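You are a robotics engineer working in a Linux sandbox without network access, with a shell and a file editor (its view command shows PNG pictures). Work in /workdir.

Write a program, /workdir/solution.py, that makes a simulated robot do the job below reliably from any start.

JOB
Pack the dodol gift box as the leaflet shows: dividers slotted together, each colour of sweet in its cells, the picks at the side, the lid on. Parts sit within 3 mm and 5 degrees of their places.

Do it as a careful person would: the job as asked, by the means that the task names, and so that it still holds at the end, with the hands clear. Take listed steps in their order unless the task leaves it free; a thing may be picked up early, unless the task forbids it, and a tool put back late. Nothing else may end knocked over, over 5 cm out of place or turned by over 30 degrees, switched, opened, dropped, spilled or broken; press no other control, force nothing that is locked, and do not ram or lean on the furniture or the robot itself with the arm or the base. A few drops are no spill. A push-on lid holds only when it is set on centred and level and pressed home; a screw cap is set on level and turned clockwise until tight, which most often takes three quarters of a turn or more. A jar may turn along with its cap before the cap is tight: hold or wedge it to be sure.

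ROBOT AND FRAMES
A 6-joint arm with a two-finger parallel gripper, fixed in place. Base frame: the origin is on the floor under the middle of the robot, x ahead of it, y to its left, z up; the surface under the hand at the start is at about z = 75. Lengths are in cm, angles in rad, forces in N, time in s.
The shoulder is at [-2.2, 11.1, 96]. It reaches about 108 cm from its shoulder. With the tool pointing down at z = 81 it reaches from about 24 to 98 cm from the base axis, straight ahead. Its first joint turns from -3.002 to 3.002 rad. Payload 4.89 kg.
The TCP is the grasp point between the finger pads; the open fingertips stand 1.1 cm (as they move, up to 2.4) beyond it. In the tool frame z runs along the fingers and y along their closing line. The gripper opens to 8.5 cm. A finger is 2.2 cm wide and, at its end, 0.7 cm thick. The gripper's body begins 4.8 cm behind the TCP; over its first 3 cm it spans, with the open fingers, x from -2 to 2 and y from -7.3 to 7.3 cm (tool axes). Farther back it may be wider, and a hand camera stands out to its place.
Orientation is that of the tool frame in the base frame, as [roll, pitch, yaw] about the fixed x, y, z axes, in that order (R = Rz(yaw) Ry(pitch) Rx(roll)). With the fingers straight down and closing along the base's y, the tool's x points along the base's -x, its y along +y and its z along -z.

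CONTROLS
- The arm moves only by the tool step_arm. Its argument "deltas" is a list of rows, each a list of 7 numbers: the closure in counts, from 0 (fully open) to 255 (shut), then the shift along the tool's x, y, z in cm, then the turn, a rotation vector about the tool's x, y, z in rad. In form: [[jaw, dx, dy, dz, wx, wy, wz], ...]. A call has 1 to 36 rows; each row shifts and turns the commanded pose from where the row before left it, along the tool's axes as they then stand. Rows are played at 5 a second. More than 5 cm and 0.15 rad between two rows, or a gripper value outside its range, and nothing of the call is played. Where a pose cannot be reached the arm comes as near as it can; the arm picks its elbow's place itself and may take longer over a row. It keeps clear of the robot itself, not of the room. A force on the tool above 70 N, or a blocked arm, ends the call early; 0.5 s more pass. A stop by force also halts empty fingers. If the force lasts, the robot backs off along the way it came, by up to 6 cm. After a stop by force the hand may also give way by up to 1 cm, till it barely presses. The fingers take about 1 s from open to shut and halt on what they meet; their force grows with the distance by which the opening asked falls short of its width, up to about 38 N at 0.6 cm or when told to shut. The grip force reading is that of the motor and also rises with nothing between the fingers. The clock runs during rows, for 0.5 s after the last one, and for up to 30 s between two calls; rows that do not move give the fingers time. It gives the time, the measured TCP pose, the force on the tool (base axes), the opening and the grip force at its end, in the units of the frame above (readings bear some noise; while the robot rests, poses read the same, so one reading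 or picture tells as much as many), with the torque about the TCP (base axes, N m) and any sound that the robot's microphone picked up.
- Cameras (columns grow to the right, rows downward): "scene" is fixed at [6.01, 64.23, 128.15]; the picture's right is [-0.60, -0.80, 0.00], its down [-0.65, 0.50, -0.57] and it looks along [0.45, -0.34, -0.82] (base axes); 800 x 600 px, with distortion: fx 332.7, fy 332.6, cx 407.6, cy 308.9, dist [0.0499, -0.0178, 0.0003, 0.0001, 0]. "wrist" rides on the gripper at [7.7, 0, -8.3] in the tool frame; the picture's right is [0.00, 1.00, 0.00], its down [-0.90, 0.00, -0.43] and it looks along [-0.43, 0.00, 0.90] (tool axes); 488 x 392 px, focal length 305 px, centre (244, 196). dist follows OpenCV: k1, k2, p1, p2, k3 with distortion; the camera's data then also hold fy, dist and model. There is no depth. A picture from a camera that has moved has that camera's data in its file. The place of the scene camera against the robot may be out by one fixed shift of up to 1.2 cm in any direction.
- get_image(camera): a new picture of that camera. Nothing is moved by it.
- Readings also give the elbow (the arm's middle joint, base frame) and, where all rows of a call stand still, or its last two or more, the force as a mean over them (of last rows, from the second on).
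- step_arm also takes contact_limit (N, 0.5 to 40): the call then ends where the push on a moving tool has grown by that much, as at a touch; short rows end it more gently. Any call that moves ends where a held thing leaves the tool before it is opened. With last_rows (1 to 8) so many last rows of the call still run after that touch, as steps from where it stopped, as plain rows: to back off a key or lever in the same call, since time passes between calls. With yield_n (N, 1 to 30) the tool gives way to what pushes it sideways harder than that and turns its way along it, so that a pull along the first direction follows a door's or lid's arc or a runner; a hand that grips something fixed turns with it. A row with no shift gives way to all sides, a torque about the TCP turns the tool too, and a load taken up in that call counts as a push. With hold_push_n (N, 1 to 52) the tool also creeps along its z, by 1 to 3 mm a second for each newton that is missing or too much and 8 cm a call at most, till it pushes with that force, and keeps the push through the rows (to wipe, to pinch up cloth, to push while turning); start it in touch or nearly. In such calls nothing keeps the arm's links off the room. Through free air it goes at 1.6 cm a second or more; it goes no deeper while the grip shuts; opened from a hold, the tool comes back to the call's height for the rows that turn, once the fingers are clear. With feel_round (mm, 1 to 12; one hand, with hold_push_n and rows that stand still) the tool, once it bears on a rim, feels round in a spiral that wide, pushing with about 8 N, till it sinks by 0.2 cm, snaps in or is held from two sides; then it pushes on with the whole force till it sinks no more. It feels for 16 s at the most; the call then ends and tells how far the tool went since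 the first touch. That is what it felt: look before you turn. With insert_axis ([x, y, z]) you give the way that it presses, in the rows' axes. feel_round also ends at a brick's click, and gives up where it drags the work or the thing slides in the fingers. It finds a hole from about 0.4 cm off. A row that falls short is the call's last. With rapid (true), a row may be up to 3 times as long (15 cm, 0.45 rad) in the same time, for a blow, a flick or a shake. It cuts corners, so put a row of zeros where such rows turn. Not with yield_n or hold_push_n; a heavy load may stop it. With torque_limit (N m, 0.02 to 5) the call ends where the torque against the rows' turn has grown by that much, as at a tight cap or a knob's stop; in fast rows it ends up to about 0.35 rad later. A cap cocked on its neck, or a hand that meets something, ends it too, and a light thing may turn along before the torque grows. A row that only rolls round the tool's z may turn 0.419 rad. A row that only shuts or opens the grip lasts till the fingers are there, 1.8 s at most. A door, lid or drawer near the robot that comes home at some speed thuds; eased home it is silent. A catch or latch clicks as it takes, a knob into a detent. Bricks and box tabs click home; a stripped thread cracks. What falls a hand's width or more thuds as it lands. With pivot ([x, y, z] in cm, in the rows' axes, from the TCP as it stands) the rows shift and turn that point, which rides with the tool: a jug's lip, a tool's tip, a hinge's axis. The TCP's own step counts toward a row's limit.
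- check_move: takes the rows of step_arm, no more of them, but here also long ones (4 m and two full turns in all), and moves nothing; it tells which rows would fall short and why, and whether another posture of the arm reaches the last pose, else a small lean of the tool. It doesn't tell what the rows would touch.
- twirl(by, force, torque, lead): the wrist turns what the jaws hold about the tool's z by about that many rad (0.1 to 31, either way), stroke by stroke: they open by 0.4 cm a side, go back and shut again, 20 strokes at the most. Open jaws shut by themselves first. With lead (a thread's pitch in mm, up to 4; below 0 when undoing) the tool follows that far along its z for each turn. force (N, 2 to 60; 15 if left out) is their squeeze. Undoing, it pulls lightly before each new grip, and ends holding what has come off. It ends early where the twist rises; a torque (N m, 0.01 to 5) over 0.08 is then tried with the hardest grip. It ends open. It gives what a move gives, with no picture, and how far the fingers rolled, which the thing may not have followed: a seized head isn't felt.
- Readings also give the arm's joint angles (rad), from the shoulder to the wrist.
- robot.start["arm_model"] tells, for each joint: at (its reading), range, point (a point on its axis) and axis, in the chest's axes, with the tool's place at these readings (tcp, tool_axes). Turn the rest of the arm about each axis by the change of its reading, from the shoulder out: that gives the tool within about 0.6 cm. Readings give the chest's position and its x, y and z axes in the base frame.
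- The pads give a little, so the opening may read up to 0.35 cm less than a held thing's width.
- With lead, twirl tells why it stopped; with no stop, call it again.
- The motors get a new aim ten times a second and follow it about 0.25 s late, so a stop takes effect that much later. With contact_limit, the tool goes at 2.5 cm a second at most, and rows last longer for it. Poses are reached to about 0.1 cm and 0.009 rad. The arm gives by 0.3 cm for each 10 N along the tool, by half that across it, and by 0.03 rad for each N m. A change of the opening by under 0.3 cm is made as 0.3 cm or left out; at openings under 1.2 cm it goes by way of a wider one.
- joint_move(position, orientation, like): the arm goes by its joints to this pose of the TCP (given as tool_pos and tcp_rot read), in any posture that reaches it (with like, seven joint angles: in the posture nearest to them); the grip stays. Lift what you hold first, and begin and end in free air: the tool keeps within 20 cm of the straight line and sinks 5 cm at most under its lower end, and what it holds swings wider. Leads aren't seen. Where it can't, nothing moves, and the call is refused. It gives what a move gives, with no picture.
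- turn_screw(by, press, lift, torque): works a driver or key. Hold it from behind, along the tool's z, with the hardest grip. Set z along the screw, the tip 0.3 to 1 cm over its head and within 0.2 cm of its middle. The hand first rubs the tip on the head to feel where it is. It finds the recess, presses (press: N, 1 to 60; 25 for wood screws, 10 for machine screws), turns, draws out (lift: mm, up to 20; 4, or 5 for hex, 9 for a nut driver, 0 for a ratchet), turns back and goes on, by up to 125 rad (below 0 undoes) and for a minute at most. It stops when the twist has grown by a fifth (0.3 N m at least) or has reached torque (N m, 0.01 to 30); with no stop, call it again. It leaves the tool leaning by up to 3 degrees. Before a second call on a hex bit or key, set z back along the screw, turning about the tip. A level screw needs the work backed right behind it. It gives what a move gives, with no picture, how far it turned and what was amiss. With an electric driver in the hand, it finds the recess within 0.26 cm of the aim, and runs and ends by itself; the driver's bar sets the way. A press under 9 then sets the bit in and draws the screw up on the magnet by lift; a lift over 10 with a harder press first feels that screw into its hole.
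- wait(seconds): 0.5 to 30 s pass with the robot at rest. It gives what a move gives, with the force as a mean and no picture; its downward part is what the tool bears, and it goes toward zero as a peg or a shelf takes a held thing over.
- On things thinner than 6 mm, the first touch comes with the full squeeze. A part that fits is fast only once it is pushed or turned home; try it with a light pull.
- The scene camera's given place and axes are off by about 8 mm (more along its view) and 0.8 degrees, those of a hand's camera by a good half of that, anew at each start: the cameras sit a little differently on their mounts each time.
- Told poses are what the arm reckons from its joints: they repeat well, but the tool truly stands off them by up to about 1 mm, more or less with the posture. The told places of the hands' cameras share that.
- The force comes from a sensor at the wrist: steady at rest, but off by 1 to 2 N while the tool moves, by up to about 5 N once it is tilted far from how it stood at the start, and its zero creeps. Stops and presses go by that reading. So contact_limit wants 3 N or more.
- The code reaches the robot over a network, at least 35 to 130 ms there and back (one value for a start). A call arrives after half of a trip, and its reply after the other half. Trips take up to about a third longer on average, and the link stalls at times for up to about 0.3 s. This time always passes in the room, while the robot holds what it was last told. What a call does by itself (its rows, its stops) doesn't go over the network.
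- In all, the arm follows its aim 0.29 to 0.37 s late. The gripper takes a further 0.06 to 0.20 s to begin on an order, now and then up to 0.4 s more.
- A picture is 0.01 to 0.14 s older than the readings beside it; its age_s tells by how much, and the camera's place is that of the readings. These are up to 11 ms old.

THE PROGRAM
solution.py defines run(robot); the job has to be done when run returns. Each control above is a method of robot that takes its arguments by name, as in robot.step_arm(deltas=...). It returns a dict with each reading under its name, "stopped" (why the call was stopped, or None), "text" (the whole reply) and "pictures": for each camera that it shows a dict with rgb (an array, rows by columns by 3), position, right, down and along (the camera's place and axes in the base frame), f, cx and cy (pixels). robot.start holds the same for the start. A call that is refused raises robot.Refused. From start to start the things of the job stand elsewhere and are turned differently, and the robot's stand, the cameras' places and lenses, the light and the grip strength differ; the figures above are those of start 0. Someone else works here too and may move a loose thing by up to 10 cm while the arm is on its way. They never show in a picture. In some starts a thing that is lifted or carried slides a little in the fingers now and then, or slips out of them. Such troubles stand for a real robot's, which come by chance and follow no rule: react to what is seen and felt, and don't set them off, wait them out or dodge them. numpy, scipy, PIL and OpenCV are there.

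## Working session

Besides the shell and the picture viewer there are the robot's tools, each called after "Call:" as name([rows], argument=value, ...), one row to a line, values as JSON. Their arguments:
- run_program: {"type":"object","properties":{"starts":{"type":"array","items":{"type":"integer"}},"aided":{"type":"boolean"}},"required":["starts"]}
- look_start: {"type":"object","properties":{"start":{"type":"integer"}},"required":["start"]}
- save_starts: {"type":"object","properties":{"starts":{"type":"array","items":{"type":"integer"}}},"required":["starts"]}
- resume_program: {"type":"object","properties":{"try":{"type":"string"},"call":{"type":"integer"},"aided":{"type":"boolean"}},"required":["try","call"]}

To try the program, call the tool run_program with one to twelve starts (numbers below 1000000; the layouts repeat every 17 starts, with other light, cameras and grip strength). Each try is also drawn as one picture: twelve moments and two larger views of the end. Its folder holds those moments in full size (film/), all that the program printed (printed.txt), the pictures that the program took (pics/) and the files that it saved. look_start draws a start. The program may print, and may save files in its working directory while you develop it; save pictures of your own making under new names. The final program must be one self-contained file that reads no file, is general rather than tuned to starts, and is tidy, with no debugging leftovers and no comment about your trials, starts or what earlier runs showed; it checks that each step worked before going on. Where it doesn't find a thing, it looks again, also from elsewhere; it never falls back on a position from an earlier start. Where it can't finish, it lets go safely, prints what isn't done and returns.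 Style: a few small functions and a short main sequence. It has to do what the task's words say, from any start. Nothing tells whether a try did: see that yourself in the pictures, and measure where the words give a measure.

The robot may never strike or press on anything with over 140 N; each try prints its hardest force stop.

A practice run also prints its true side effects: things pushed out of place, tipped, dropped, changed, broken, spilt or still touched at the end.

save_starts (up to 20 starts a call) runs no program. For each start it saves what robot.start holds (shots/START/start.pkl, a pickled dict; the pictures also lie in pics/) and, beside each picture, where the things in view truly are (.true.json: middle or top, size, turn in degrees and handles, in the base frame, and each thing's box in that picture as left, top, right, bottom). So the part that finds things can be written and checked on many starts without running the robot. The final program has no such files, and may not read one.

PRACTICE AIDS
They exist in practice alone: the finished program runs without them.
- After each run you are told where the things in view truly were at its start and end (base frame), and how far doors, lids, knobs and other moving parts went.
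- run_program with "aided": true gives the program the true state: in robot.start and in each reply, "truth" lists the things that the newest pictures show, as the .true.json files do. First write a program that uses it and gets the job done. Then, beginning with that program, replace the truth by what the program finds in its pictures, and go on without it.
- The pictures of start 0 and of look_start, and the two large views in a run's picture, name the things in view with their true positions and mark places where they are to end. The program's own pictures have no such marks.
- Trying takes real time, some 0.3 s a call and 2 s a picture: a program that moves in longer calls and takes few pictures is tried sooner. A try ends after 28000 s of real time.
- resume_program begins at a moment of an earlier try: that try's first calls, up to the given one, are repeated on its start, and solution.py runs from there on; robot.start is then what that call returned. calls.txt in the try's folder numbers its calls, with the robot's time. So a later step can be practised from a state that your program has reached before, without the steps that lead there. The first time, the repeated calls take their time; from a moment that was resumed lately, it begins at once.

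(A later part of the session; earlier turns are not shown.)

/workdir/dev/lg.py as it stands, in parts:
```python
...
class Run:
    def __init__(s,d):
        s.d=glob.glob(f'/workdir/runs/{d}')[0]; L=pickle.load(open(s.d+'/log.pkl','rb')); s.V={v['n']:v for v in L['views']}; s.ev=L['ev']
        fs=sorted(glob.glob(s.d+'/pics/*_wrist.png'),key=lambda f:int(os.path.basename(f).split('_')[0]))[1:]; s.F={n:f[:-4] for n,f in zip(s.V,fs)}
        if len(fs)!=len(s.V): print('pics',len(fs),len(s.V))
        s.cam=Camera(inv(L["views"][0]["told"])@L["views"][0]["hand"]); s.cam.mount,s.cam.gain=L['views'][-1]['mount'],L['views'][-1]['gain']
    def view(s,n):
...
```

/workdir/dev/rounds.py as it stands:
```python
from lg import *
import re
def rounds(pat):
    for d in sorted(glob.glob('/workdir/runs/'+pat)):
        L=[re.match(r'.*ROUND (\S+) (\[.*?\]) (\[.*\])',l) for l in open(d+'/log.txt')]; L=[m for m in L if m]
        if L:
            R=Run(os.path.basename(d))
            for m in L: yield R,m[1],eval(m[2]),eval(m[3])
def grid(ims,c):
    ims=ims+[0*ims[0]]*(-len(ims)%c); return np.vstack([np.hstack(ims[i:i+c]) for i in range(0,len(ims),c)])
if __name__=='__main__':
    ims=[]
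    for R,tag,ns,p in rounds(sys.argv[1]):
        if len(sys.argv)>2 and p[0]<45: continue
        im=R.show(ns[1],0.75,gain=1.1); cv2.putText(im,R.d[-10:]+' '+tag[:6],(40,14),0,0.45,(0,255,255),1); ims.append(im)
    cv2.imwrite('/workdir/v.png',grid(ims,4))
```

```bash
cd /workdir && cat src/d_arm.py src/e_plan.py src/f_bench.py
```

```text
# ---------------------------------------------------------------- the arm

FLIP = pose(ry=np.pi)       # from the hand's frame to the tool's, and back
OPEN = 8.5


class Mishap(Exception):
    """A step went wrong and has to be begun again."""


def path(start, goal, step, turn=0.045):
    """Hand poses up to a goal. While the hand turns it draws in, clear of the leaflet."""
    first, last = (np.r_[m[:3, 3], twist(pose(rz=-yaw_of(m)) @ m)[3:], bearing(m) + swing(m)] for m in (start, goal))
    way = last - first
    count = int(max(norm(way[:3]) / step, norm(way[3:]) / turn)) + 1
    bow = max(abs(way[6]) - 0.6, 0) * np.interp(max(first[0], last[0]), (50, 65), (0, 5))
    for t in np.arange(1, count + 1) / count:
        x, y, z, *lean, yaw = first + t * way
        yield pose(x - bow * np.sin(np.pi * t), y, z, rz=yaw) @ pose(0, 0, 0, *lean)


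class Arm:
    """Moves the hand to poses in the base frame and takes pictures."""

    def __init__(self, robot):
        self.robot, self.opening = robot, OPEN
        self.read(robot.start)
        self.camera = Camera(inv(told_pose(robot.start['pictures']['wrist'])) @ self.hand)

    def read(self, reply):
        tool = pose(*reply['tool_pos'])
        tool[:3, :3] = Rotation.from_euler('xyz', reply['tcp_rot']).as_matrix()
        self.hand, self.gap = tool @ FLIP, reply['finger_gap']
        self.holding = reply['grasp_force'] > 3 and self.gap > self.opening + 0.12

    def rows(self, poses):
        tools = [m @ FLIP for m in (self.hand, *poses)]
        return [[round(30 * (OPEN - self.opening)), *twist(inv(a) @ b).tolist()] for a, b in zip(tools, tools[1:])]

    def play(self, poses, **options):
        """Go through the poses; tells whether nothing stopped the hand."""
        poses = list(poses)
        for k in range(0, len(poses), 36):
            try:
                reply = self.robot.step_arm(deltas=self.rows(poses[k:k + 36]), **options)
            except self.robot.Refused:
                return False
            self.read(reply)
            if reply['stopped']:
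                return False
        return True

    def reaches(self, goal):
        rows = self.rows(path(self.hand, goal, 8, 0.2))
        return len(rows) <= 36 and 'every row is in reach' in self.robot.check_move(deltas=rows)['text']

    def first_in_reach(self, poses):
        for m in poses:
            if self.reaches(m):
                return m
        raise Mishap('it is out of reach')

    def go(self, goal):
        """Move through free air, gently if something is held."""
        if not self.play([*path(self.hand, goal, *((0.9, 0.045) if self.holding else (3, 0.09))), goal, goal]):
            raise Mishap('a move was stopped')

    def feel(self, goal, force=4.0):
        """Go slowly and stop at a touch; returns how far short of the goal the hand is."""
        self.play(path(self.hand, goal, 0.3, 0.025), contact_limit=force)
        return norm(goal[:3, 3] - self.hand[:3, 3])

    def settle(self, goal, off):
        """Come to a pose exactly. The joints stick in tiny moves, so it is neared from all sides in turn."""
        for k in range(8):
            aside = goal @ pose(0.25 * np.cos(2.4 * k), 0.25 * np.sin(2.4 * k), 0.1, rz=0.02 * (-1) ** k)
            if not self.play([*path(self.hand, aside, 0.9), aside, goal, goal]):
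                raise Mishap('a move was stopped')
            if off(self.hand) < 1:
                break

    def grip(self, opening):
        if opening != self.opening:
            self.opening = opening
            self.play([self.hand])

    def let_go(self, opening):
        """Open the fingers and draw them back."""
        self.grip(opening)
        self.play(path(self.hand, raised(self.hand @ pose(z=3), 0.01), 1))
        self.play(path(self.hand, raised(self.hand, 5), 3))

    def look(self):
        view = View(self.robot.get_image(camera='wrist')['pictures']['wrist'], self.gap, self.camera)
        self.hand = view.hand
        return view


# ---------------------------------------------------------------- the leaflet

@dataclass
class Pinch:
    """A way to take a thing that can't be taken as usual."""
    frames: list        # places on it where the fingers can close along y and come in along -z
    width: float        # its width between the fingers
    closed: float       # the opening that holds it
    half: float         # half the height of what they touch
    ranges: tuple       # of pitch, roll, shift along x and y, depth and opening
    cost: float = 0.0


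@dataclass
class Hold:
    """How a kind of thing is held and set in."""
    openings: tuple     # to approach, to hold and to let go
    width: float        # its width between the fingers
    tips: float         # the height of the fingertips over its foot
    back: float         # the hand is so far off its middle, to show its near end to the camera
    turns: int          # the number of turns in which it looks the same
    slip: tuple         # how far it may have slid in the fingers
    pinches: tuple = ()
    touches: tuple = ()     # the opening, and the places for the fingertips, to slide it from above


@dataclass(eq=False)
class Step:
    kind: Kind
    hold: Hold
    place: np.ndarray               # in the frame of the box, whose x points to the side channel
    drop: float = 0.0               # it is let go so far over its seat
    fingers: np.ndarray = None      # how the fingers stand to it, if not square

    def grips(self):
        """The hand's two poses in the thing's frame."""
        hold, stand = self.hold, np.eye(4) if self.fingers is None else self.fingers
        return [stand @ pose(rz=turn) @ pose(-hold.back, 0, hold.tips + fingertip(hold.width)) for turn in (0, np.pi)]

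    def alike(self, at):
        """The poses in which the thing looks the same."""
        return [at @ pose(rz=2 * np.pi * k / self.hold.turns) for k in range(self.hold.turns)]


def along_bar(reach, height, quarters):
    """Places along a bar, from some of its four sides, with the hand either way round."""
    return [pose(x, 0, height, rx=k * np.pi / 2) @ pose(rz=turn)
            for x in range(-reach, reach + 1) for k in quarters for turn in (0, np.pi)]


FACES = Pinch(along_bar(6, 1, (0, 2)), 0.3, 0, 1, ((-0.3, 0.3), (-0.75, 0.75), (0, 0), (0, 0), (0.6, 1.2), (1.3, 3.8)))
EDGES = Pinch(along_bar(6, 1, (1, 3)), 2, 1.7, 0.15, ((0, 0), (0, 0), (0, 0), (-0.2, 0.2), (0.3, 0.3), (2.4, 2.75)), 2)
SIDES = Pinch(along_bar(4, 0.8, range(4)), 1.6, 1.25, 0.8, ((-0.3, 0.3), (-0.4, 0.4), (0, 0), (-0.3, 0.3), (0.3, 1), (2, 3.2)))
CUP = Pinch([pose(z=0.8, rz=k * np.pi / 24) for k in range(48)], 3.6, 3.1, 0.8,
            ((-np.pi, np.pi), (-0.3, 0.3), (-0.6, 0.6), (-0.5, 0.5), (0.2, 1.2), (3.9, 5.2)))
ON_CUP = 2.5, [pose(z=1.6, rz=k * np.pi / 12) @ pose(x) for k in range(24) for x in (-0.7, -0.35, 0, 0.35, 0.7)]
ON_TOP = 0, [pose(0, y, 1.6, rz=turn) for y in np.linspace(-0.9, 0.9, 37) for turn in (0, np.pi)]

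BY_FACES = Hold((2, 0, 1.3), 0.3, 0.85, 0.8, 2, (0.3, 0.05, 0, 0, 0, 0.005), (FACES, EDGES))
BY_CUP = Hold((4.7, 3.3, 3.95), 3.8, 0.85, 0, 3, (0.3, 0.1, 0.3, 0.05, 0.15, 0.1), (CUP,), ON_CUP)
BY_SIDES = Hold((3.5, 1.25, 2.15), 1.6, 1.0, 0, 2, (0.3, 0.1, 0.1, 0, 0.02, 0.01), (SIDES,), ON_TOP)
BY_TAB = Hold((2.8, 0, 2.8), 0.6, 2.6, 1.2, 2, (0.3, 0.1, 0.2, 0.01, 0.02, 0.01))
GRID, PITCH, FLOOR, RIM = -1.25, 5.715, 0.4, 4.0
CELLS = {'brown': ((-1, 1), (0, 0), (1, -1)), 'green': ((0, 1), (1, 0), (-1, -1)), 'purple': ((1, 1), (-1, 0), (0, -1))}


def sweet_step(colour, i, j):
    """The fingertips go down where the cell has no high wall; in a corner they stand aslant and stay over the dividers."""
    fingers = pose(rz=np.pi / 2) if i >= 0 else pose(rz=-j * np.pi / 4) @ pose(0.45 * abs(j))
    return Step(SWEETS[colour], BY_CUP, pose(GRID + i * PITCH, j * PITCH, FLOOR), 1.25 if i < 0 and j else 0.65, fingers)


STEPS = [*(Step(SLOTS_UP, BY_FACES, pose(GRID, s * PITCH / 2, FLOOR)) for s in (1, -1)),
         *(Step(SLOTS_DOWN, BY_FACES, pose(GRID + s * PITCH / 2, 0, FLOOR, rz=np.pi / 2)) for s in (1, -1)),
         *(sweet_step(colour, i, j) for colour, cells in CELLS.items() for i, j in cells),
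         Step(PACKET, BY_SIDES, pose(8.575, 0, FLOOR, rz=np.pi / 2), 2.75),
         Step(LID, BY_TAB, pose(0, 0, 2.35))]


# ---------------------------------------------------------------- finding things

LOOKOUTS = ((34, 52, 0), (34, 19, 0), (34, -13, 0), (60, -12, 0.15), (60, 19, 0.15), (58, 50, 0.2))
COUNTS = {LID: 1, SLOTS_UP: 5, PACKET: 3, **{kind: 4 for kind in SWEETS.values()}}     # places worth keeping
LEANS = (0, 0.15, 0.3, 0.45, 0.6)


@dataclass(eq=False)
class Sighting:
    kind: Kind
    at: np.ndarray
    sure: float = 0.0
    fresh: bool = False     # the thing has just left the fingers here


def distinct(kind, fits, least):
    """The fits that are sure enough and aren't another one over again; the surest first."""
    kept = []
    for at, sure in sorted(fits, key=lambda f: -f[1]):
        if sure > least and all(KDTree(kind.points(other.at)).query(kind.points(at))[0].mean() > 0.9 for other in kept):
            kept.append(Sighting(kind, at, sure))
    return kept


def sightings(kind, views, count):
    """Where things of a kind seem to be, each from a single view."""
    fits = [measure(kind, rough, [view], 5) for view in views
            for rough in spot([view], kind, view.eye()[:2, 3] + 18 * view.hand[:2, 0], count)]
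    return distinct(kind, fits, 0.15)[:count]


def box_in(views):
    """The box, which is not to be mistaken for its lid."""
    lids = [lid.at for lid in sightings(LID, views, 1) if lid.sure > 0.7]
    for box in sightings(BOX, views, 3):
        if box.sure > 0.25 and all(apart(box.at, lid) > 9 for lid in lids):
            return box.at
    raise Mishap('the box is not to be seen')


class Bench:
    """What is known of the table."""

    def __init__(self, arm):
        self.arm, self.box, self.loose, self.packed = arm, None, [], []
        self.held = None                    # the pose of the thing in the hand
        self.bumps = np.zeros((0, 3))       # where the fingertips have met something
        self.margin = 1.0                   # the share of the tolerance that passes for being in place
        self.random = np.random.default_rng()
        self.surveys, self.audited = 0, None

    def survey(self, kinds):
        """Look the whole table over, each time from other places."""
        arm, views = self.arm, []
        arm.grip(OPEN)
        shift, turn = ((0, 0), (6, 0.3), (3, -0.3))[self.surveys % 3]
        self.surveys += 1
        for x, y, lean in LOOKOUTS:
            arm.go(pose(x + shift, y, TABLE + 37, rz=turn) @ pose(ry=-lean))
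            views.append(arm.look())
        if self.box is None:
            arm.camera.gain = white_balance(views)
            self.calibrate(box_in(views))
        views = [view.without(self.contents()) for view in views]
        for kind in kinds:
            self.loose = [e for e in self.loose if e.kind.name != kind.name]
            self.loose += sightings(kind, views, COUNTS.get(kind, COUNTS[SLOTS_UP]))

    def calibrate(self, rough):
        """Learn how the camera sits on the hand, from four views of the box."""
        arm, views = self.arm, []
        for yaw, height, ahead in ((0, 19, 0), (-1.4, 17, 1), (1.4, 17, 1), (0.5, 24, 3)):
            arm.go(pose(*rough[:2, 3], TABLE + height, rz=yaw) @ pose(ahead))
            views.append(arm.look())
        box, _ = measure(BOX, rough, views[:1], 30)
        box, sure = fit(BOX.model, box, views, (2, 2, 0, 0, 0, 0.1), (25, 20, 12, 8, 4, 2, 2), (0.6,) * 3 + (0.015,) * 3)
        if sure < 0.6:
            arm.camera.mount = np.eye(4)
            raise Mishap('the box could not be measured')
        self.box = box

    def track_box(self, views):
        """Measure the box anew, since it is light and gets nudged; tells whether it is still about there."""
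        box, sure = refit(BOX.model, self.box, views, (0.5, 0.5, 0, 0, 0, 0.03))
        if sure > 0.35:
            self.box = box
        return sure > 0.35

    def find_box(self):
        """Look from high up where the box has been moved to."""
        arm = self.arm
        arm.go(raised(arm.hand, 10))
        arm.go(raised(facing_out(self.box), 30) @ pose(-6))
        box = box_in([arm.look()])
        self.box = min((box, box @ pose(rz=np.pi)), key=lambda m: abs(wrap(yaw_of(m) - yaw_of(self.box))))

    def contents(self, but=None):
        return [(step.kind, self.box @ step.place) for step in self.packed if step is not but]

    def obstacles(self):
        """Points on the edges of everything that is known."""
        things = [(BOX, self.box), *self.contents(), *((e.kind, e.at) for e in self.loose if e.sure > e.kind.sure)]
        return np.vstack([self.bumps, *(kind.points(at) for kind, at in things)])

    def in_box(self, at):
        return BOX.distance(self.box, at[:3, 3]) < 0.5

    def expect(self, kind, at):
        """Note where a thing has left the fingers."""
        self.held = None
        self.loose.append(Sighting(kind, at, fresh=True))

    def look_round(self, place, height):
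        """Three views of a place; they also bring its neighbours up to date."""
        arm, views = self.arm, []
        arm.grip(OPEN)
        side = 0.8 if swing(arm.hand) > 0 else -0.8
        for turn, back in ((side, 1.5), (0, 5), (-side, 1.5)):
            arm.go(arm.first_in_reach(facing_out(place) @ pose(ry=-lean) @ pose(rz=turn) @ pose(-back, 0, height) for lean in LEANS))
            views.append(arm.look())
        for e in self.loose:
            if apart(e.at, place) < NEAR and e.sure > e.kind.sure:
                at, e.sure = refit(e.kind.model, e.at, views, e.kind.freedom)
                e.at = at if e.sure > e.kind.sure else e.at
        return views

    def examine(self, lead, kind):
        """Search closely round a sighting; gives the things of its kind that are there, however they lie."""
        views = self.look_round(lead.at, kind.distant)
        if kind is not LID:
            if apart(lead.at, self.box) < 16 and not self.track_box(views) and self.in_box(lead.at):
                self.find_box()
            views = [view.without(self.contents()) for view in views]
        fits = [measure_anyhow(kind, rough, views) for rough in spot(views, kind, lead.at[:2, 3], 2 + 2 * (kind is not LID), True)]
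        found = distinct(kind, [fit(kind.model, lead.at, views, kind.freedom, (8, 4, 2, 2)), *fits], kind.sure)
        self.loose = [e for e in self.loose if e.kind.name != kind.name or apart(e.at, lead.at) > NEAR - 2
                      and all(apart(e.at, f.at) > 2 for f in found)] + found
        return found, views

    def find(self, kind):
        """The thing of a kind to go on with: one just let go or in the box, else the nearest; gives its pose and the views."""
        def for_other_step(e):
            return kind.name == 'divider' and not self.in_box(e.at) and e.at[2, 2] * (1 if e.kind is kind else -1) < -0.9

        for search in ('known places', 'whole table', 'any way up'):
            if search == 'whole table':
                self.survey([kind])
                self.loose.append(Sighting(kind, self.box))
            leads = [e for e in self.loose if e.kind.name == kind.name]
            for lead in sorted(leads, key=lambda e: (not e.fresh, for_other_step(e), e.sure < kind.sure, e.at[0, 3])):
                found, views = self.examine(lead, kind) if lead in self.loose else ([], None)
                found = [e for e in found if search == 'any way up' or not for_other_step(e)]
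                if found:
                    thing = min(found, key=lambda e: (not self.in_box(e.at), apart(e.at, lead.at)))
                    self.loose.remove(thing)
                    return thing.at, views
        raise Mishap(f'no {kind.name} was found')

    def error(self, step, at):
        """How far a thing is off its place, with 3 mm or 5 degrees counting as 1."""
        middle = pose(z=1.5)
        off = min((twist(inv(self.box @ step.place @ middle) @ m @ middle) for m in step.alike(at)), key=lambda t: norm(t[3:]))
        if step.kind is LID:    # it hides the box, but can't be down on it without being centred
            off[:2] /= 4
        return max(norm(off[:2]) / 0.3, abs(off[2]) / 0.45, abs(off[5]) / 0.087, norm(off[3:5]) / 0.12)

    def shows(self, step, views):
        """Whether the views show the thing of a step in its place."""
        kind = TOP_EDGE if step.hold is BY_FACES else step.kind
        others = [] if kind is LID else self.contents(step)
        at, sure = measure(kind, self.box @ step.place, [view.without(others) for view in views], 6)
        return sure > kind.sure - 0.1 and self.error(step, at) < self.margin

    def check(self, steps):
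        """Look at things that should be in their places: those that are count as packed, the others are to be searched for."""
        for _ in range(2):
            place = self.box @ steps[0].place if len(steps) == 1 else self.box
            views = self.look_round(place, max(step.kind.distant for step in steps))
            if LID in (step.kind for step in steps) or self.track_box(views):
                break
            self.find_box()
        self.bumps = self.bumps[:0]
        for step in steps:
            self.packed = [other for other in self.packed if other is not step]
            if self.shows(step, views):
                self.packed.append(step)
            else:
                self.expect(step.kind, self.box @ step.place)
```

```bash
cd /workdir && cat src/g_take.py src/h_put.py src/i_job.py
```

```text
# ---------------------------------------------------------------- choosing a grip

CARRY = 5.5     # the height at which things are carried
# The hand's parts: from x, to x, height over the fingertips, thickness outside the opening, and how that grows upward.
PARTS = np.array([(-1.1, 1.1, 0, 0.62, 0), (-0.75, 0.75, 0.62, 1.28, 0.06), (-0.9, 0.9, 3.9, 3.1, 0.55),
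                  (-2.2, 2.2, 7, 3, 0), (-4.5, 4.5, 10, 3.5, 0), (-10.5, 0, 8.5, 3, 0)]).T[..., None]


@dataclass
class Grip:
    hand: np.ndarray        # the hand's pose in the thing's frame
    held: np.ndarray        # the thing's pose in the hand, once the fingers have closed
    opening: float
    width: float
    pinch: Pinch = None     # none for the usual grip, in which it can be set into its place


def clearance(hand, opening, width, points):
    """How far some points stay off a hand that comes in with an opening and closes to a width."""
    x, y, z = moved(inv(hand), points).T
    x0, x1, foot, thick, growth = PARTS
    out, up = abs(y) - opening / 2, z + fingertip(width) - foot
    sideways = np.maximum(np.maximum(width / 2 - abs(y), abs(y) - 7.4), out - thick - growth * up)
    return np.maximum(np.maximum(x0 - x, x - x1), np.maximum(sideways, -up)).min(initial=9)


def lowest(hand, opening):
    """The height of the hand's lowest point; all but the fingertips count as a little lower than they are."""
    x0, x1, foot, thick, _ = PARTS
    x, y, z = hand[2, :3]
    corners = np.minimum(x0 * x, x1 * x) - (opening / 2 + thick) * abs(y) + (foot - fingertip(opening)) * z
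    return hand[2, 3] + (corners - 0.9 * (foot > 1)).min()


def wrist_reach(hand):
    return norm(moved(hand, 28 * UP)[:2] - (6, 0))


def awkward(hand):
    """The cost of a hand pose that is turned far round or leans, above all toward the leaflet or the wall on the right."""
    x, y, _ = moved(hand, 28 * UP)
    outward = max(x - 70, 0) * max(hand[0, 2] - 0.2, 0) + 10 * max(-10 - y, 0) * max(-hand[1, 2] - 0.06, 0)
    return tilt_of(hand) ** 2 + 0.15 * swing(hand) ** 2 + 10 * max(abs(swing(hand)) - 2.7, 0) + outward


def righting(kind, held):
    """The lean of the hand that brings a held thing as near upright as can be; a long thing is kept level."""
    long = kind.half[0] > 2 * kind.half[1]
    x, _, z = held[:3, 0] * np.sign(held[0, 0]) if long else np.cross((0, 1, 0), held[:3, 2])
    pitch, most = pose(ry=np.clip(np.arctan2(z, x), -0.48, 1.08)), 0.98 if long else 0.1
    return pose(rx=np.clip(np.arctan2(*(pitch @ held)[1:3, 2]), -most, most)) @ pitch


def usual_grips(bench, step, at, points):
    """The grips in which a thing can be set straight into its place, the handiest first."""
    ways, hold = [], step.hold
    for turned, stand in product(step.alike(np.eye(4)), step.grips()):
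        hand = at @ turned @ stand
        room = clearance(hand, hold.openings[0], hold.width, points)
        if room > 0.1 and tilt_of(hand) < 0.6 and awkward(hand) < 3:
            cost = awkward(hand) + awkward(bench.box @ step.place @ stand) + max(1 - room, 0)
            ways.append((cost, Grip(turned @ stand, inv(stand), hold.openings[0], hold.width)))
    return [grip for _, grip in sorted(ways, key=lambda way: way[0])]


def best_pinch(bench, kind, pinch, at, points, reach):
    """Search at random, then more finely, for the grip that has most room and rights the thing best."""
    own = kind.points(at)
    floor = min(own[:, 2].min(), TABLE + 0.8) - 0.45

    def judge(k, values):
        pitch, roll, x, y, depth, opening = values
        far_edge = pinch.frames[k] @ pose(ry=pitch) @ pose(z=-pinch.half)
        square = pose(x, 0, pinch.half * (1 + abs(np.cos(pitch))) - depth + fingertip(pinch.width))
        grip = Grip(far_edge @ pose(y=y, rx=roll) @ square, inv(far_edge @ square), opening, pinch.width, pinch)
        hand = at @ grip.hand
        if tilt_of(hand) > 1.05:
            return 99, k, values, grip
        room = min(clearance(hand, opening, pinch.width, points), lowest(hand, opening) - floor)
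        tight = np.array([room, clearance(hand, opening, opening, own)])
        cost = (np.maximum(0.45 - tight, 0) ** 2 @ (16, 10) + 2 * (pinch.ranges[4][1] - depth) ** 2 + roll ** 2 + x ** 2
                + 0.03 * far_edge[0, 3] ** 2 + awkward(hand) + 1.5 * tilt_of(righting(kind, grip.held) @ grip.held) + pinch.cost)
        return cost + 3 * max(wrist_reach(hand) - reach, 0), k, values, grip

    low, high = np.array(pinch.ranges).T
    tries = [judge(bench.random.integers(len(pinch.frames)), bench.random.uniform(low, high)) for _ in range(6000)]
    for spread in (0.15, 0.08, 0.04):
        tries = sorted(tries, key=lambda t: t[0])[:30]
        tries += [judge(k, np.clip(bench.random.normal(values, spread * np.minimum(high - low, 1.5)), low, high))
                  for _, k, values, _ in tries for _ in range(20)]
    return min(tries, key=lambda t: t[0])[::3]


def choose_grip(bench, step, at):
    """The usual grip if there is room and reach for it, else the best other one."""
    arm, points = bench.arm, bench.obstacles()
    points = points[norm(points - at[:3, 3], axis=1) < 22]
    for grip in usual_grips(bench, step, at, points):
        if arm.reaches(at @ grip.hand):
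            return grip
    reach = 91
    for _ in range(6 * bool(step.hold.pinches)):
        cost, grip = min((best_pinch(bench, step.kind, pinch, at, points, reach) for pinch in step.hold.pinches),
                         key=lambda way: way[0])
        if cost < 25 and arm.reaches(at @ grip.hand):
            return grip
        reach = min(reach, wrist_reach(at @ grip.hand)) - 2
    raise Mishap(f'the {step.kind.name} can not be reached')


# ---------------------------------------------------------------- picking

def in_hand(bench, step, view):
    """Measure how the thing sits in the fingers."""
    if not bench.arm.holding:
        raise Mishap(f'the {step.kind.name} is not in the fingers')
    at, sure = refit(step.kind.model, view.hand @ bench.held, [view], step.hold.slip)
    if sure < 0.25:
        raise Mishap(f'the {step.kind.name} is not to be seen in the fingers')
    bench.held = inv(view.hand) @ at


def reach_in(bench, hand):
    """Bring the fingers in along their axis, well centred, up to a touch."""
    arm, near = bench.arm, hand @ pose(z=3)
    arm.go(hand @ pose(z=5))
    if arm.feel(near) < 0.5 and clearance(hand, arm.opening, arm.opening, bench.obstacles()) < 0.35:
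        arm.settle(near, lambda m: norm((inv(near) @ m)[:2, 3]) / 0.05)
    if arm.feel(hand) > 0.45:
        tips = [(0, side * (arm.gap / 2 + 0.3), -fingertip(arm.gap)) for side in (1, -1)]
        bench.bumps = np.vstack([bench.bumps, moved(arm.hand, np.array(tips))])
        raise Mishap('the fingers met something')


def pick(bench, step, at, views, grip):
    """Take a thing and lift it."""
    arm, kind = bench.arm, step.kind
    arm.opening = grip.opening
    arm.go(at @ grip.hand @ pose(z=8))
    if not grip.pinch:
        view = arm.look()
        at, _ = fit(kind.model, at, [*views, view], kind.freedom, (4, 2, 2))
        if fit(kind.model, at, [view], (0.05,) * 2 + (0,) * 4, (3,))[1] < 0.3:
            raise Mishap(f'the {kind.name} is no longer there')
    reach_in(bench, at @ grip.hand)
    if grip.pinch is EDGES:     # so thin an edge is caught only by fingertips that touch the ground
        arm.feel(arm.hand @ pose(z=-0.7))
    arm.grip(grip.pinch.closed if grip.pinch else step.hold.openings[1])
    if not arm.holding or abs(arm.gap - grip.width) > 0.4:
        raise Mishap(f'the fingers missed the {kind.name}')
    bench.held = inv(arm.hand) @ at @ grip.hand @ grip.held
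    lift(bench, kind, CARRY + 3 * bool(grip.pinch))
    if not grip.pinch:
        in_hand(bench, step, arm.look())


def lift(bench, kind, height):
    """Raise the held thing until all of it is at a height over the table."""
    arm = bench.arm
    arm.go(raised(arm.hand, max(TABLE + height - kind.points(arm.hand @ bench.held)[:, 2].min(), 0)))


# ---------------------------------------------------------------- putting a thing aside

def lay(bench, kind, hands, opening):
    """Lower the held thing toward the first of some hand poses that is in reach, till it touches, and let go."""
    arm = bench.arm
    hand = arm.first_in_reach(hands)
    arm.go(raised(hand, CARRY + 3))
    arm.go(raised(hand, 3))
    arm.feel(hand)
    arm.go(raised(arm.hand, 0.6 * abs(hand[2, 1])))     # room for the lower finger to open
    bench.expect(kind, arm.hand @ bench.held)
    arm.let_go(opening)


def stand_aside(bench, kind):
    """Put the held thing on the free part of the table, as upright as the hand can hold it."""
    lean = righting(kind, bench.held)
    own, others = kind.points(lean @ bench.held), KDTree(bench.obstacles()[:, :2])
    shape, nearest = np.vstack([own[::5], moved(lean, np.outer((5, 10, 15), UP))]), max(bench.box[0, 3] - 28, 36)
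    spots = [facing_out(pose(nearest + x, bench.box[1, 3] + y)) @ pose(z=-own[:, 2].min() - 0.2, rz=turn)
             for x in (0, 4, 8) for y in range(-12, 25, 6) for turn in (0, np.pi / 2, -np.pi / 2)]
    spots.sort(key=lambda m: awkward(m) - min(others.query(moved(m, shape)[:, :2])[0].min(), 9))
    lay(bench, kind, (m @ lean for m in spots[:20]), bench.arm.gap + 1)


def lay_on_corner(bench, kind):
    """Lay a divider that is held by its edges across a corner of the box, where a finger can get under it."""
    ways = []
    for x, y, face in product((1, -1), repeat=3):
        inward = bench.box @ pose(6.05 * x, 4.8 * y, RIM, rz=np.arctan2(-y, -x))
        at = inward @ pose(ry=np.pi / 2) @ pose(z=-1, rz=face * np.pi / 2)
        later = min(awkward(inward @ pose(ry=0.85) @ pose(rz=turn)) for turn in (np.pi / 2, -np.pi / 2))
        ways.append((awkward(at @ inv(bench.held)) + later + bench.random.uniform(0, 0.4), at @ inv(bench.held)))
    lay(bench, kind, [hand for _, hand in sorted(ways, key=lambda way: way[0]) if tilt_of(hand) < 1], 2.8)


# ---------------------------------------------------------------- setting a thing into its place

def over(bench, step, height, turn=np.eye(4)):
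    """The hand's pose that has the held thing over its place, with its foot at a height over the table."""
    return raised(bench.box @ step.place @ turn, height - step.place[2, 3]) @ inv(bench.held)


def sight(bench, step):
    """Measure the held thing and the box under it in one picture; tells whether the box is there. The lid hides it."""
    view = bench.arm.look()
    in_hand(bench, step, view)
    return step.kind is LID or bench.track_box([view.without([(step.kind, view.hand @ bench.held)])])


def rock_down(bench, step, top):
    """Sink slowly, swaying and rocking, so that the leading edge of the foot dips into the gaps and draws them in line."""
    poses, phase = [], bench.random.uniform(0, 2 * np.pi)
    for k, z in enumerate(np.arange(top, 1, -0.0125)):
        angle, strength = phase + k * np.pi / 8, min(k / 8, 1)
        roll = strength * np.interp(z, (1, 1.3, 1.9), (0, 0.12, 0.18)) * np.cos(angle)
        poses.append(over(bench, step, z, pose(0.12 * np.sin(k * np.pi / 11), 0.2 * strength * np.sin(angle), rx=-roll)))
    bench.arm.play(poses, contact_limit=11)


def slot_in(bench, step):
    """Take a divider past the rim aslant, turn it square between the walls and work it down between its ribs."""
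    arm, aslant, top = bench.arm, pose(rz=0.27), 2.3 if step.kind is SLOTS_UP else 2.7
    arm.go(over(bench, step, RIM + 0.8, aslant))
    if arm.feel(over(bench, step, 3, aslant)) > 0.5:
        return False
    arm.feel(over(bench, step, 3))
    sight(bench, step)
    arm.feel(over(bench, step, top))
    rock_down(bench, step, top)
    return arm.holding and arm.feel(over(bench, step, FLOOR - 0.2), 6) < 0.75


def lower_in(bench, step):
    """Line a thing up exactly, just over the rim, and take it straight down."""
    arm = bench.arm

    def off(hand):
        x, y, z, _, _, turn = abs(twist(inv(over(bench, step, RIM + 0.5) @ bench.held) @ hand @ bench.held))
        return max(x, y + turn * step.kind.half[0], z / 4) / 0.075

    for _ in range(3):
        arm.settle(over(bench, step, RIM + 0.5), off)
        sight(bench, step)
        if off(arm.hand) < 1.3:
            break
    return arm.feel(over(bench, step, step.place[2, 3] + step.drop)) < 0.6


def hook_on(bench, step):
    """Hook a corner of the lid over the box, draw the box into that corner, level the lid and press it home."""
    arm, aslant = bench.arm, pose(rx=-0.06, ry=0.06)
    arm.go(over(bench, step, CARRY + 0.5, pose(0.5, 0.5) @ aslant))
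    for shift in (0.5, -0.45, -0.3):
        if arm.feel(over(bench, step, RIM + 0.45, pose(shift, shift) @ aslant), 6) > 0.3:
            return False
    bench.box = bench.box @ pose(-0.3, -0.3)
    return arm.feel(over(bench, step, RIM - 0.7), 6) < 0.4 and arm.feel(over(bench, step, step.place[2, 3] - 1), 10) < 1.4


def place(bench, step):
    """Set the held thing into its place and let go."""
    arm = bench.arm
    for _ in range(3):
        arm.go(over(bench, step, CARRY))
        if not sight(bench, step):
            bench.find_box()
        elif (hook_on if step.kind is LID else slot_in if step.hold is BY_FACES else lower_in)(bench, step):
            bench.held = None
            arm.let_go(step.hold.openings[2])
            return bench.check([step])
        elif arm.holding:
            lift(bench, step.kind, CARRY)
        else:
            break
    raise Mishap(f'the {step.kind.name} did not go in')


def slide(bench, step, at, seat):
    """Shift and turn a thing that stands near a seat: the fingertips bear on it lightly and take it along."""
    arm, points, (opening, touches) = bench.arm, bench.obstacles(), step.hold.touches
    goal = min(step.alike(seat), key=lambda m: abs(wrap(yaw_of(m) - yaw_of(at))))
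    at = pose(*at[:2, 3], goal[2, 3], rz=yaw_of(at))

    def cost(grip):
        before, after = (min(clearance(m @ grip, opening, opening, points), 0.15) for m in (at, goal))
        return awkward(at @ grip) + awkward(goal @ grip) + norm(grip[:2, 3]) - 30 * before - 10 * after

    grip = min((raised(touch, fingertip(opening) + 0.05) for touch in touches), key=cost)
    bench.expect(step.kind, at)
    near, arm.opening = raised(at @ grip, 2.2), opening
    arm.go(raised(near, 3))
    arm.settle(near, lambda m: norm((inv(near) @ m)[:2, 3]) / 0.05)
    if arm.feel(at @ grip) > 0.3:
        raise Mishap('the fingers met something')
    end = goal @ inv(at) @ arm.hand
    arm.play([*[arm.hand] * 8, *path(arm.hand, end, 0.1), end, end], hold_push_n=4)
    arm.let_go(opening)

# ---------------------------------------------------------------- the job

def seat_under(bench, hold, at):
    """The step on whose seat a sweet or the packet stands upright, if any."""
    for step in STEPS:
        seat = bench.box @ step.place
        if step.hold is hold and hold.touches and apart(at, seat) < 2.2 and at[2, 3] < seat[2, 3] + 0.4 and tilt_of(at) < 0.15:
            return step


def advance(bench, step):
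    """Look at the thing of a step and do what brings it nearer to its place; once it is seen there, it counts as packed."""
    kind = step.kind
    at, views = bench.find(kind)
    for other in STEPS:
        if other.kind is kind and other not in bench.packed and apart(at, bench.box @ other.place) < 2 and bench.shows(other, views):
            return bench.packed.append(other)
    under = seat_under(bench, step.hold, at)
    if under and (under.kind is kind or apart(at, bench.box @ under.place) > 0.2):
        return slide(bench, step, at, bench.box @ under.place)
    at = by_label(at, views) if kind is PACKET else flattened(at) if step.hold is BY_FACES else at
    bench.expect(kind, at)
    grip = choose_grip(bench, step, at)
    pick(bench, step, at, views, grip)
    bench.loose = [e for e in bench.loose if e.at is not at]
    if grip.pinch is EDGES:
        lay_on_corner(bench, kind)
    elif grip.pinch or min(norm(twist(bench.held @ stand)[3:]) for stand in step.grips()) > 0.14:
        stand_aside(bench, kind)
    else:
        place(bench, step)


def recover(bench, step):
    """After a mishap: put down what is still held, or note where it has fallen, and get the hand clear."""
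    arm = bench.arm
    if bench.held is not None and arm.holding:
        try:
            bench.audited = None
            lift(bench, step.kind, CARRY + 3)
            return stand_aside(bench, step.kind)
        except Mishap as mishap:
            print(f'While putting it aside: {mishap}.')
    if bench.held is not None:
        bench.expect(step.kind, arm.hand @ bench.held)
    arm.let_go(min(max(arm.opening, arm.gap + 0.3 * arm.holding, 1.3), OPEN))


def work_on(bench, step):
    """One round of work on the step that is due. Before the last two steps the box is looked over."""
    if bench.box is None:
        bench.survey(COUNTS)
    elif step.kind in (PACKET, LID) and bench.audited is not step:
        bench.margin = 0.9
        bench.check(bench.packed)
        bench.audited = step
    else:
        advance(bench, step)


def run(robot):
    bench, rounds = Bench(Arm(robot)), dict.fromkeys(STEPS, 0)
    while (due := [step for step in STEPS if step not in bench.packed]) and rounds[due[0]] < 16:
        rounds[due[0]] += 1
        bench.margin = min(0.55 + 0.03 * rounds[due[0]], 0.9)
        try:
            work_on(bench, due[0])
        except Mishap as mishap:
            print(f'Trying again: {mishap}.')
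            recover(bench, due[0])
    print('Not done: ' + ', '.join(step.kind.name for step in due) if due else 'The box is packed.')
    bench.arm.play(path(bench.arm.hand, pose(40, 15, TABLE + 30), 3))
```

```bash
cd /workdir && cat dev/lib.py dev/wrap.py dev/x16.py dev/x17.py dev/t21.py; ls dev runs | tr '\n' ' '
```

```text
import sys,glob,pickle,time,os
for f in sorted(glob.glob('/workdir/src/[a-z]_*.py')): exec(compile(open(f).read(),f,'exec'))
sys.path.insert(0,'/workdir/dev')
from mont import mont
NOM=np.eye(4); NOM[:3,:3]=np.array([[0,1,0],[-0.9023,0,-0.4311],[-0.4311,0,0.9023]]).T; NOM[:3,3]=[7.7,0,-8.3]
def tool_of(r):
    m=pose(*r['tool_pos']); m[:3,:3]=Rotation.from_euler('xyz',r['tcp_rot']).as_matrix(); return m@pose(ry=np.pi)
_Camera=Camera
def Camera(): return _Camera(inv(NOM)@FLIP)
def view(f,cam,gap=None):
    r=pickle.load(open(f,'rb')); v=View(r['pictures']['wrist'],r['arm']['finger_gap'] if 'arm' in r else gap,cam)
    v.truth=r.get('truth'); v.name=f; return v
def tpose(t):
    h=t['size'][2]/2
    return pose(*t['centre'],0,0,np.radians(t['yaw']))@pose(z=-h)
def truths(views):
    T=[]
    for v in views:
        for t in v.truth or []:
            if not any(q['name']==t['name'] and norm(np.subtract(q['centre'],t['centre']))<1 for q in T): T.append(t)
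    return T
def draw(v,model,at,s=2,crop=None,gain=1.0):
    im=cv2.resize(np.clip(v.raw*v.camera.gain*gain,0,255).astype(np.uint8)[...,::-1].copy(),None,fx=s,fy=s,interpolation=cv2.INTER_CUBIC)
    if model is not None:
        pts,uv,n,c=outline(model,at,v)
        for u in uv: cv2.circle(im,tuple(np.round((u+.5)*s-.5).astype(int).tolist()),1,(255,255,0),-1)
    if crop:
        c=np.round(v.pixels(moved(at,np.array([[0,0,1.5]])))[0]*s).astype(int); k=int(crop*s)
        im=cv2.copyMakeBorder(im,k,k,k,k,0); c=np.clip(c,0,[488*s,392*s]); im=im[c[1]:c[1]+2*k,c[0]:c[0]+2*k]
    return im
DIRS=[d for d in sorted(glob.glob('/workdir/runs/00[89]_*')) if not d.endswith('32')]
np.set_printoptions(suppress=True,linewidth=160,precision=3)

# ================================================================ dev logging
import pickle as _pk, time as _tm, traceback as _tb, sys as _sys
_LOG=open('log.txt','w'); _VIEWS=[]; _EV=[]; _N=[0]; _R=[None]
_print=print
def _p(*a):
    _print(f'[{_N[0]}]',*a,file=_LOG,flush=True)
def print(*a):
    _p('PRINT',*a)
    if not a[0].startswith('Trying'): _print(*a)
def _f(m):
    t=twist(m); return '('+' '.join(f'{v:.2f}' for v in t[:3])+' | '+' '.join(f'{v:.1f}' for v in np.degrees(t[3:]))+')'
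def _w(m): return f'{m[0,3]:.1f},{m[1,3]:.1f},{m[2,3]-75:.1f} y{np.degrees(yaw_of(m)):.0f} t{np.degrees(tilt_of(m)):.0f}'
class _Proxy:
    def __init__(s,r): s.r=r; s.start=r.start; s.Refused=r.Refused; s.truth=None; s.t=0; _R[0]=s
    def __getattr__(s,n):
        f=getattr(s.r,n)
        def g(**k):
            _N[0]+=1
            try: rep=f(**k)
            except s.Refused as e: _p('  REFUSED',n,str(e)[:150]); raise
            s.last=rep; s.t=rep.get('time',s.t)
            if n=='step_arm': s.arm=rep
            if rep.get('truth'): s.truth=rep['truth']
            if rep.get('stopped'): _p('  STOP',rep['stopped'][:60],'t',rep.get('time'),rep.get('tool_pos'),'F',rep.get('force'),'T',rep.get('wrist_torque'),'gap',rep.get('finger_gap'))
            for l in rep.get('text','').split('\n'):
                if 'sound' in l or 'hear' in l: _p('  SOUND',l)
            return rep
        return g
_KINDS={'box':BOX,'lid':LID,'packet':PACKET,'up':SLOTS_UP,'down':SLOTS_DOWN,'top':TOP_EDGE,**SWEETS}
_TN={'box':'red gift','lid':'window','packet':'bamboo','up':'slotted','down':'slotted','brown':'brown','green':'green','purple':'purple'}
def _name(model): return next((n for n,k in _KINDS.items() if k.model is model),'?')
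def _tr(kind,at):
    n=_name(kind.model); T=[q for q in _R[0].truth or [] if q['name'].startswith(_TN[n])]
    if not T: return ''
    c=moved(at,np.array([0,0,{'box':2,'lid':2.15,'packet':.8,'up':1,'down':1}.get(n,1.5)])); q=min(T,key=lambda q:norm(c-q['centre']))
    return '<err '+' '.join(f'{v:.2f}' for v in c-q['centre'])+f" y{q['yaw']:.0f} t{q['tilt']}>"
def _true_error(step):
    n=_name(step.kind.model); T=_R[0].truth or []; B=[q for q in T if q['name'].startswith('red gift')]; T=[q for q in T if q['name'].startswith(_TN[n])]
    if not(B and T): return ''
    box=pose(*B[0]['centre'][:2],75,rz=np.radians(B[0]['yaw'])); seat=inv(box@step.place); q=min(T,key=lambda q:norm(moved(seat,np.array(q['centre']))[:2])+abs(wrap(np.radians(q['yaw'])-yaw_of(box@step.place),2*np.pi/step.hold.turns)))
    x,y,z=moved(seat,np.array(q['centre'])); return f"<true {x:.2f} {y:.2f} z{q['centre'][2]} turn {np.degrees(wrap(np.radians(q['yaw'])-yaw_of(box@step.place),2*np.pi/step.hold.turns)):.0f} t{q['tilt']}>"
_look=Arm.look
def _look2(s):
    v=_look(s); v.n=_N[0]; v.truth=s.robot.last.get('truth')
    _VIEWS.append(dict(n=v.n,hand=v.hand,gap=s.gap,told=v.told,truth=v.truth,by=_sys._getframe(1).f_code.co_name,mount=s.camera.mount,gain=s.camera.gain)); return v
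Arm.look=_look2
def _ev(by,model,views,at,r,log=True):
    if log: _p('  fit',by,_name(model),[v.n for v in views],f'{r[1]:.2f}','moved',_f(inv(at)@r[0]))
    _EV.append(dict(n=_N[0],by=by,name=_name(model),views=[v.n for v in views],init=at,at=r[0],sure=r[1]))
_fit=fit
def fit(model,at,views,*a,**k):
    r=_fit(model,at,views,*a,**k); by=_sys._getframe(1).f_code.co_name
    if by in('pick','calibrate','audit'): _ev(by,model,views,at,r)
    return r
_refit=refit
def refit(model,at,views,*a,**k):
    r=_refit(model,at,views,*a,**k); by=_sys._getframe(1).f_code.co_name
    _ev(by,model,views,at,r,by!='look_round' or r[1]<.5 or apart(at,r[0])>.7); return r
def _trace(o,n,show=lambda a,r:'',before=None):
    f=getattr(o,n) if o else globals()[n]
    def g(*a,**k):
        if before: _p(n,before(a))
        try: r=f(*a,**k)
        except Mishap as m:
            if not getattr(m,'told',0): _p('MISHAP in',n,m); m.told=1
            raise
        s=show(a,r)
        if s: _p(n,s)
        return r
    if o: setattr(o,n,g)
    else: globals()[n]=g
def _examined(a,r):
    for e in r[0]: _ev('examine',e.kind.model,r[1],a[1].at,(e.at,e.sure),False)
    return f'{_name(a[2].model)} lead {_w(a[1].at)} {a[1].sure:.2f} {[v.n for v in r[1]]}: '+'; '.join(f'{_w(e.at)} {e.sure:.2f} {_tr(e.kind,e.at)}' for e in r[0])
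_F=lambda arm:f'z {arm.hand[2,3]-75:.2f} F {arm.robot.arm["force"]}'
_trace(Arm,'feel',lambda a,r:f'short {r:.2f} {_F(a[0])}' if r>.25 else '')
_trace(Arm,'grip',lambda a,r:f'{a[1]:.2f} gap {a[0].gap} {a[0].robot.arm["grasp_force"]}N' if _sys._getframe(2).f_code.co_name in('pick','slide') else '')
_trace(Arm,'settle',lambda a,r:f'off {a[2](a[0].hand):.2f}' if a[2](a[0].hand)>1 else '')
_trace(Bench,'survey',lambda a,r:'; '.join(f'{_name(e.kind.model)} {e.at[0,3]:.0f},{e.at[1,3]:.0f} {e.sure:.2f}' for e in a[0].loose)+' mount '+_f(a[0].arm.camera.mount))
_trace(Bench,'examine',_examined)
_trace(Bench,'find_box',lambda a,r:_w(a[0].box)+_tr(BOX,a[0].box))
_trace(Bench,'error',lambda a,r:f'{_name(a[1].kind.model)} #{STEPS.index(a[1])} {r:.2f} sure {_SURE[0]:.2f} '+_f(inv(a[0].box@a[1].place)@min(a[1].alike(a[2]),key=lambda m:abs(wrap(yaw_of(m)-yaw_of(a[0].box@a[1].place)))))+_true_error(a[1]) if r<4 else '')
_measure=measure
def measure(kind,rough,views,*a):
    r=_measure(kind,rough,views,*a)
    if _sys._getframe(1).f_code.co_name=='shows': _ev('shows',kind.model,views,rough,r,False); _SURE[0]=r[1]; r[1]<kind.sure and _p('  LOW',f'{r[1]:.2f}',_f(inv(rough)@r[0]))
    return r
_SURE=[0]
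_trace(None,'rock_down',lambda a,r:_F(a[0].arm))
_PN={id(p):n for n,p in dict(FACES=FACES,EDGES=EDGES,SIDES=SIDES,CUP=CUP,usual=None).items()}
_trace(None,'choose_grip',lambda a,r:f'{_PN[id(r.pinch)]} hand {_w(a[2]@r.hand)} open {r.opening:.2f} held {_f(r.held)} room {clearance(a[2]@r.hand,r.opening,r.width,a[0].obstacles()):.2f}')
_trace(None,'pick',lambda a,r:f'held {_f(a[0].held)}')
for _n in('stand_aside','lay_on_corner','slide','place','recover'): _trace(None,_n,before=lambda a:'')
_trace(None,'lay',lambda a,r:f'at {_w(a[0].loose[-1].at)}')
_trace(None,'work_on',before=lambda a:f'======= #{STEPS.index(a[1])} {_name(a[1].kind.model)} t {_R[0].t}')
_run=run
def run(robot):
    t=_tm.time()
    try: _run(_Proxy(robot))
    except BaseException:
        _p(_tb.format_exc()); _print('CRASH',_tb.format_exc()[-200:])
    finally:
        _p('real',round(_tm.time()-t),'cpu',round(_tm.process_time())); _pk.dump(dict(views=_VIEWS,ev=_EV),open('log.pkl','wb'))
_survey=Bench.survey
def _survey2(s,kinds):
    first=s.box is None
    if first: s.arm.go(raised(s.arm.hand,max(90-s.arm.hand[2,3],0)))
    _survey(s,kinds)
    if first:
        loose=list(s.loose); s.margin=.9; s.check(STEPS[:4]); STEPS[4:] and s.check(STEPS[4:14]); s.loose=[e for e in loose if not any(k.name==e.kind.name and apart(m,e.at)<2 for k,m in s.contents())]; _p('PACKED',[STEPS.index(x) for x in s.packed])
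Bench.survey=_survey2
_place=place; _seen={}; _rng=np.random.default_rng()
def place(bench,step):
    arm=bench.arm; n=_seen[step]=_seen.get(step,0)+1
    if _rng.random()<(.55 if n==1 else .1):
        P=[*path(arm.hand,over(bench,step,CARRY),.9,.045)]; u=_rng.choice([0,_rng.random(),_rng.random(),_rng.uniform(.7,1),1]); k=min(int(u*len(P)),len(P)-1); k0=max(k-6,0)
        arm.play(P[:k0]); P=(P+[P[-1]]*4)[k0:k+4]; rows=arm.rows(P)
        for r in rows[k-k0:]: r[0]=round(30*(OPEN-arm.gap-.45))
        arm.read(arm.robot.step_arm(deltas=rows)); arm.play([arm.hand]); arm.holding=False; _p('INJECT',f'{u:.2f}'); raise Mishap('a move was stopped')
    return _place(bench,step)
from rounds import *
R=Run(sys.argv[1]); n=int(sys.argv[2]); es=[e for e in R.ev if e['n']==n and e['by']=='examine']
ims=[]
for k in es[0]['views']:
    v=R.view(k); im=draw(v,None,None,2)
    for e,c in zip(es,[(255,255,0),(0,255,0),(255,0,255),(0,0,255)]):
        for u in outline(KINDS[e['name']].model,e['at'],v)[1]: cv2.circle(im,tuple(np.round((u+.5)*2-.5).astype(int).tolist()),1,c,-1)
    c=np.round(v.pixels(moved(es[0]['at'],np.array([[0,0,1.]])))[0]*2).astype(int); w=int(sys.argv[3]) if len(sys.argv)>3 else 250
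    im=cv2.copyMakeBorder(im,w,w,w,w,0)[c[1]:c[1]+2*w,c[0]:c[0]+2*w]; ims.append(im)
cv2.imwrite('/workdir/v.png',np.hstack(ims))
dev: base.py boxfit.py cal.pkl cal0.npy cal1.py db.py ed.py fake.py fit0.py geo.py lg.py lib.py m1.py m2.py mont.py o1.txt o2.txt only4.py rect.py rounds.py sh.sh st.py stop4.py sum.py t.py t1.py t10.py t11.py t12.py t13.py t14.py t15.py t16.py t17.py t18.py t19.py t2.py t20.py t21.py t22.py t23.py t24.py t3.py t4.py t5.py t6.py t7.py t8.py t9.py wrap.py x1.py x10.py x11.py x12.py x13.py x14.py x15.py x16.py x17.py x2.py x3.py x4.py x5.py x6.py x7.py x8.py x9.py  runs: 002_start4 003_start0 004_start0 005_start0 006_start0 007_start0 008_start1 008_start4 008_start5 008_start8 009_start19 009_start20 009_start23 009_start24 009_start26 009_start27 009_start28 009_start29 009_start30 009_start31 009_start32 009_start33 010_start32 010_start49 011_start0 012_start1 012_start2 012_start3 012_start4 012_start5 012_start6 012_start7 012_start8 013_start1 013_start2 013_start3 013_start5 013_start6 013_start7 014_start1 014_start2 014_start3 014_start5 014_start6 014_start7 015_start1 015_start10 015_start13 015_start3 015_start5 015_start7 015_start8 015_start9 016_start3 016_start7 016_start9 017_start10 017_start13 018_start0 018_start1 018_start2 018_start4 018_start7 018_start8 019_start10 019_start11 019_start4 019_start7 020_start10 021_start10 021_start7 022_start10 022_start7 023_start0 023_start1 023_start2 023_start5 023_start6 023_start9 024_start0 025_start0 026_start12 026_start13 026_start14 026_start15 026_start16 026_start3 026_start6 026_start8 
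```

```bash
cd /workdir && sed -i 's/s.cam=Camera(inv(L\["views"\]\[0\]\["told"\])@L\["views"\]\[0\]\["hand"\]);/s.cam=Camera();/' dev/lg.py && cd dev && rm -f ../v.png && python3 t21.py 026_start6 514 170 && cp ../v.png ../v1.png && python3 t21.py 026_start8 1226 340 && cp ../v.png ../v2.png && python3 t21.py 026_start14 928 340 && cp ../v.png ../v3.png; ls -la ../v*.png
```

```text
-rw-r--r-- 1 agent agent 1497349 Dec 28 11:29 ../v.png
-rw-r--r-- 1 agent agent  458053 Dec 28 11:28 ../v1.png
-rw-r--r-- 1 agent agent 1194666 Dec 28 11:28 ../v2.png
-rw-r--r-- 1 agent agent 1497349 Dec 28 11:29 ../v3.png
```

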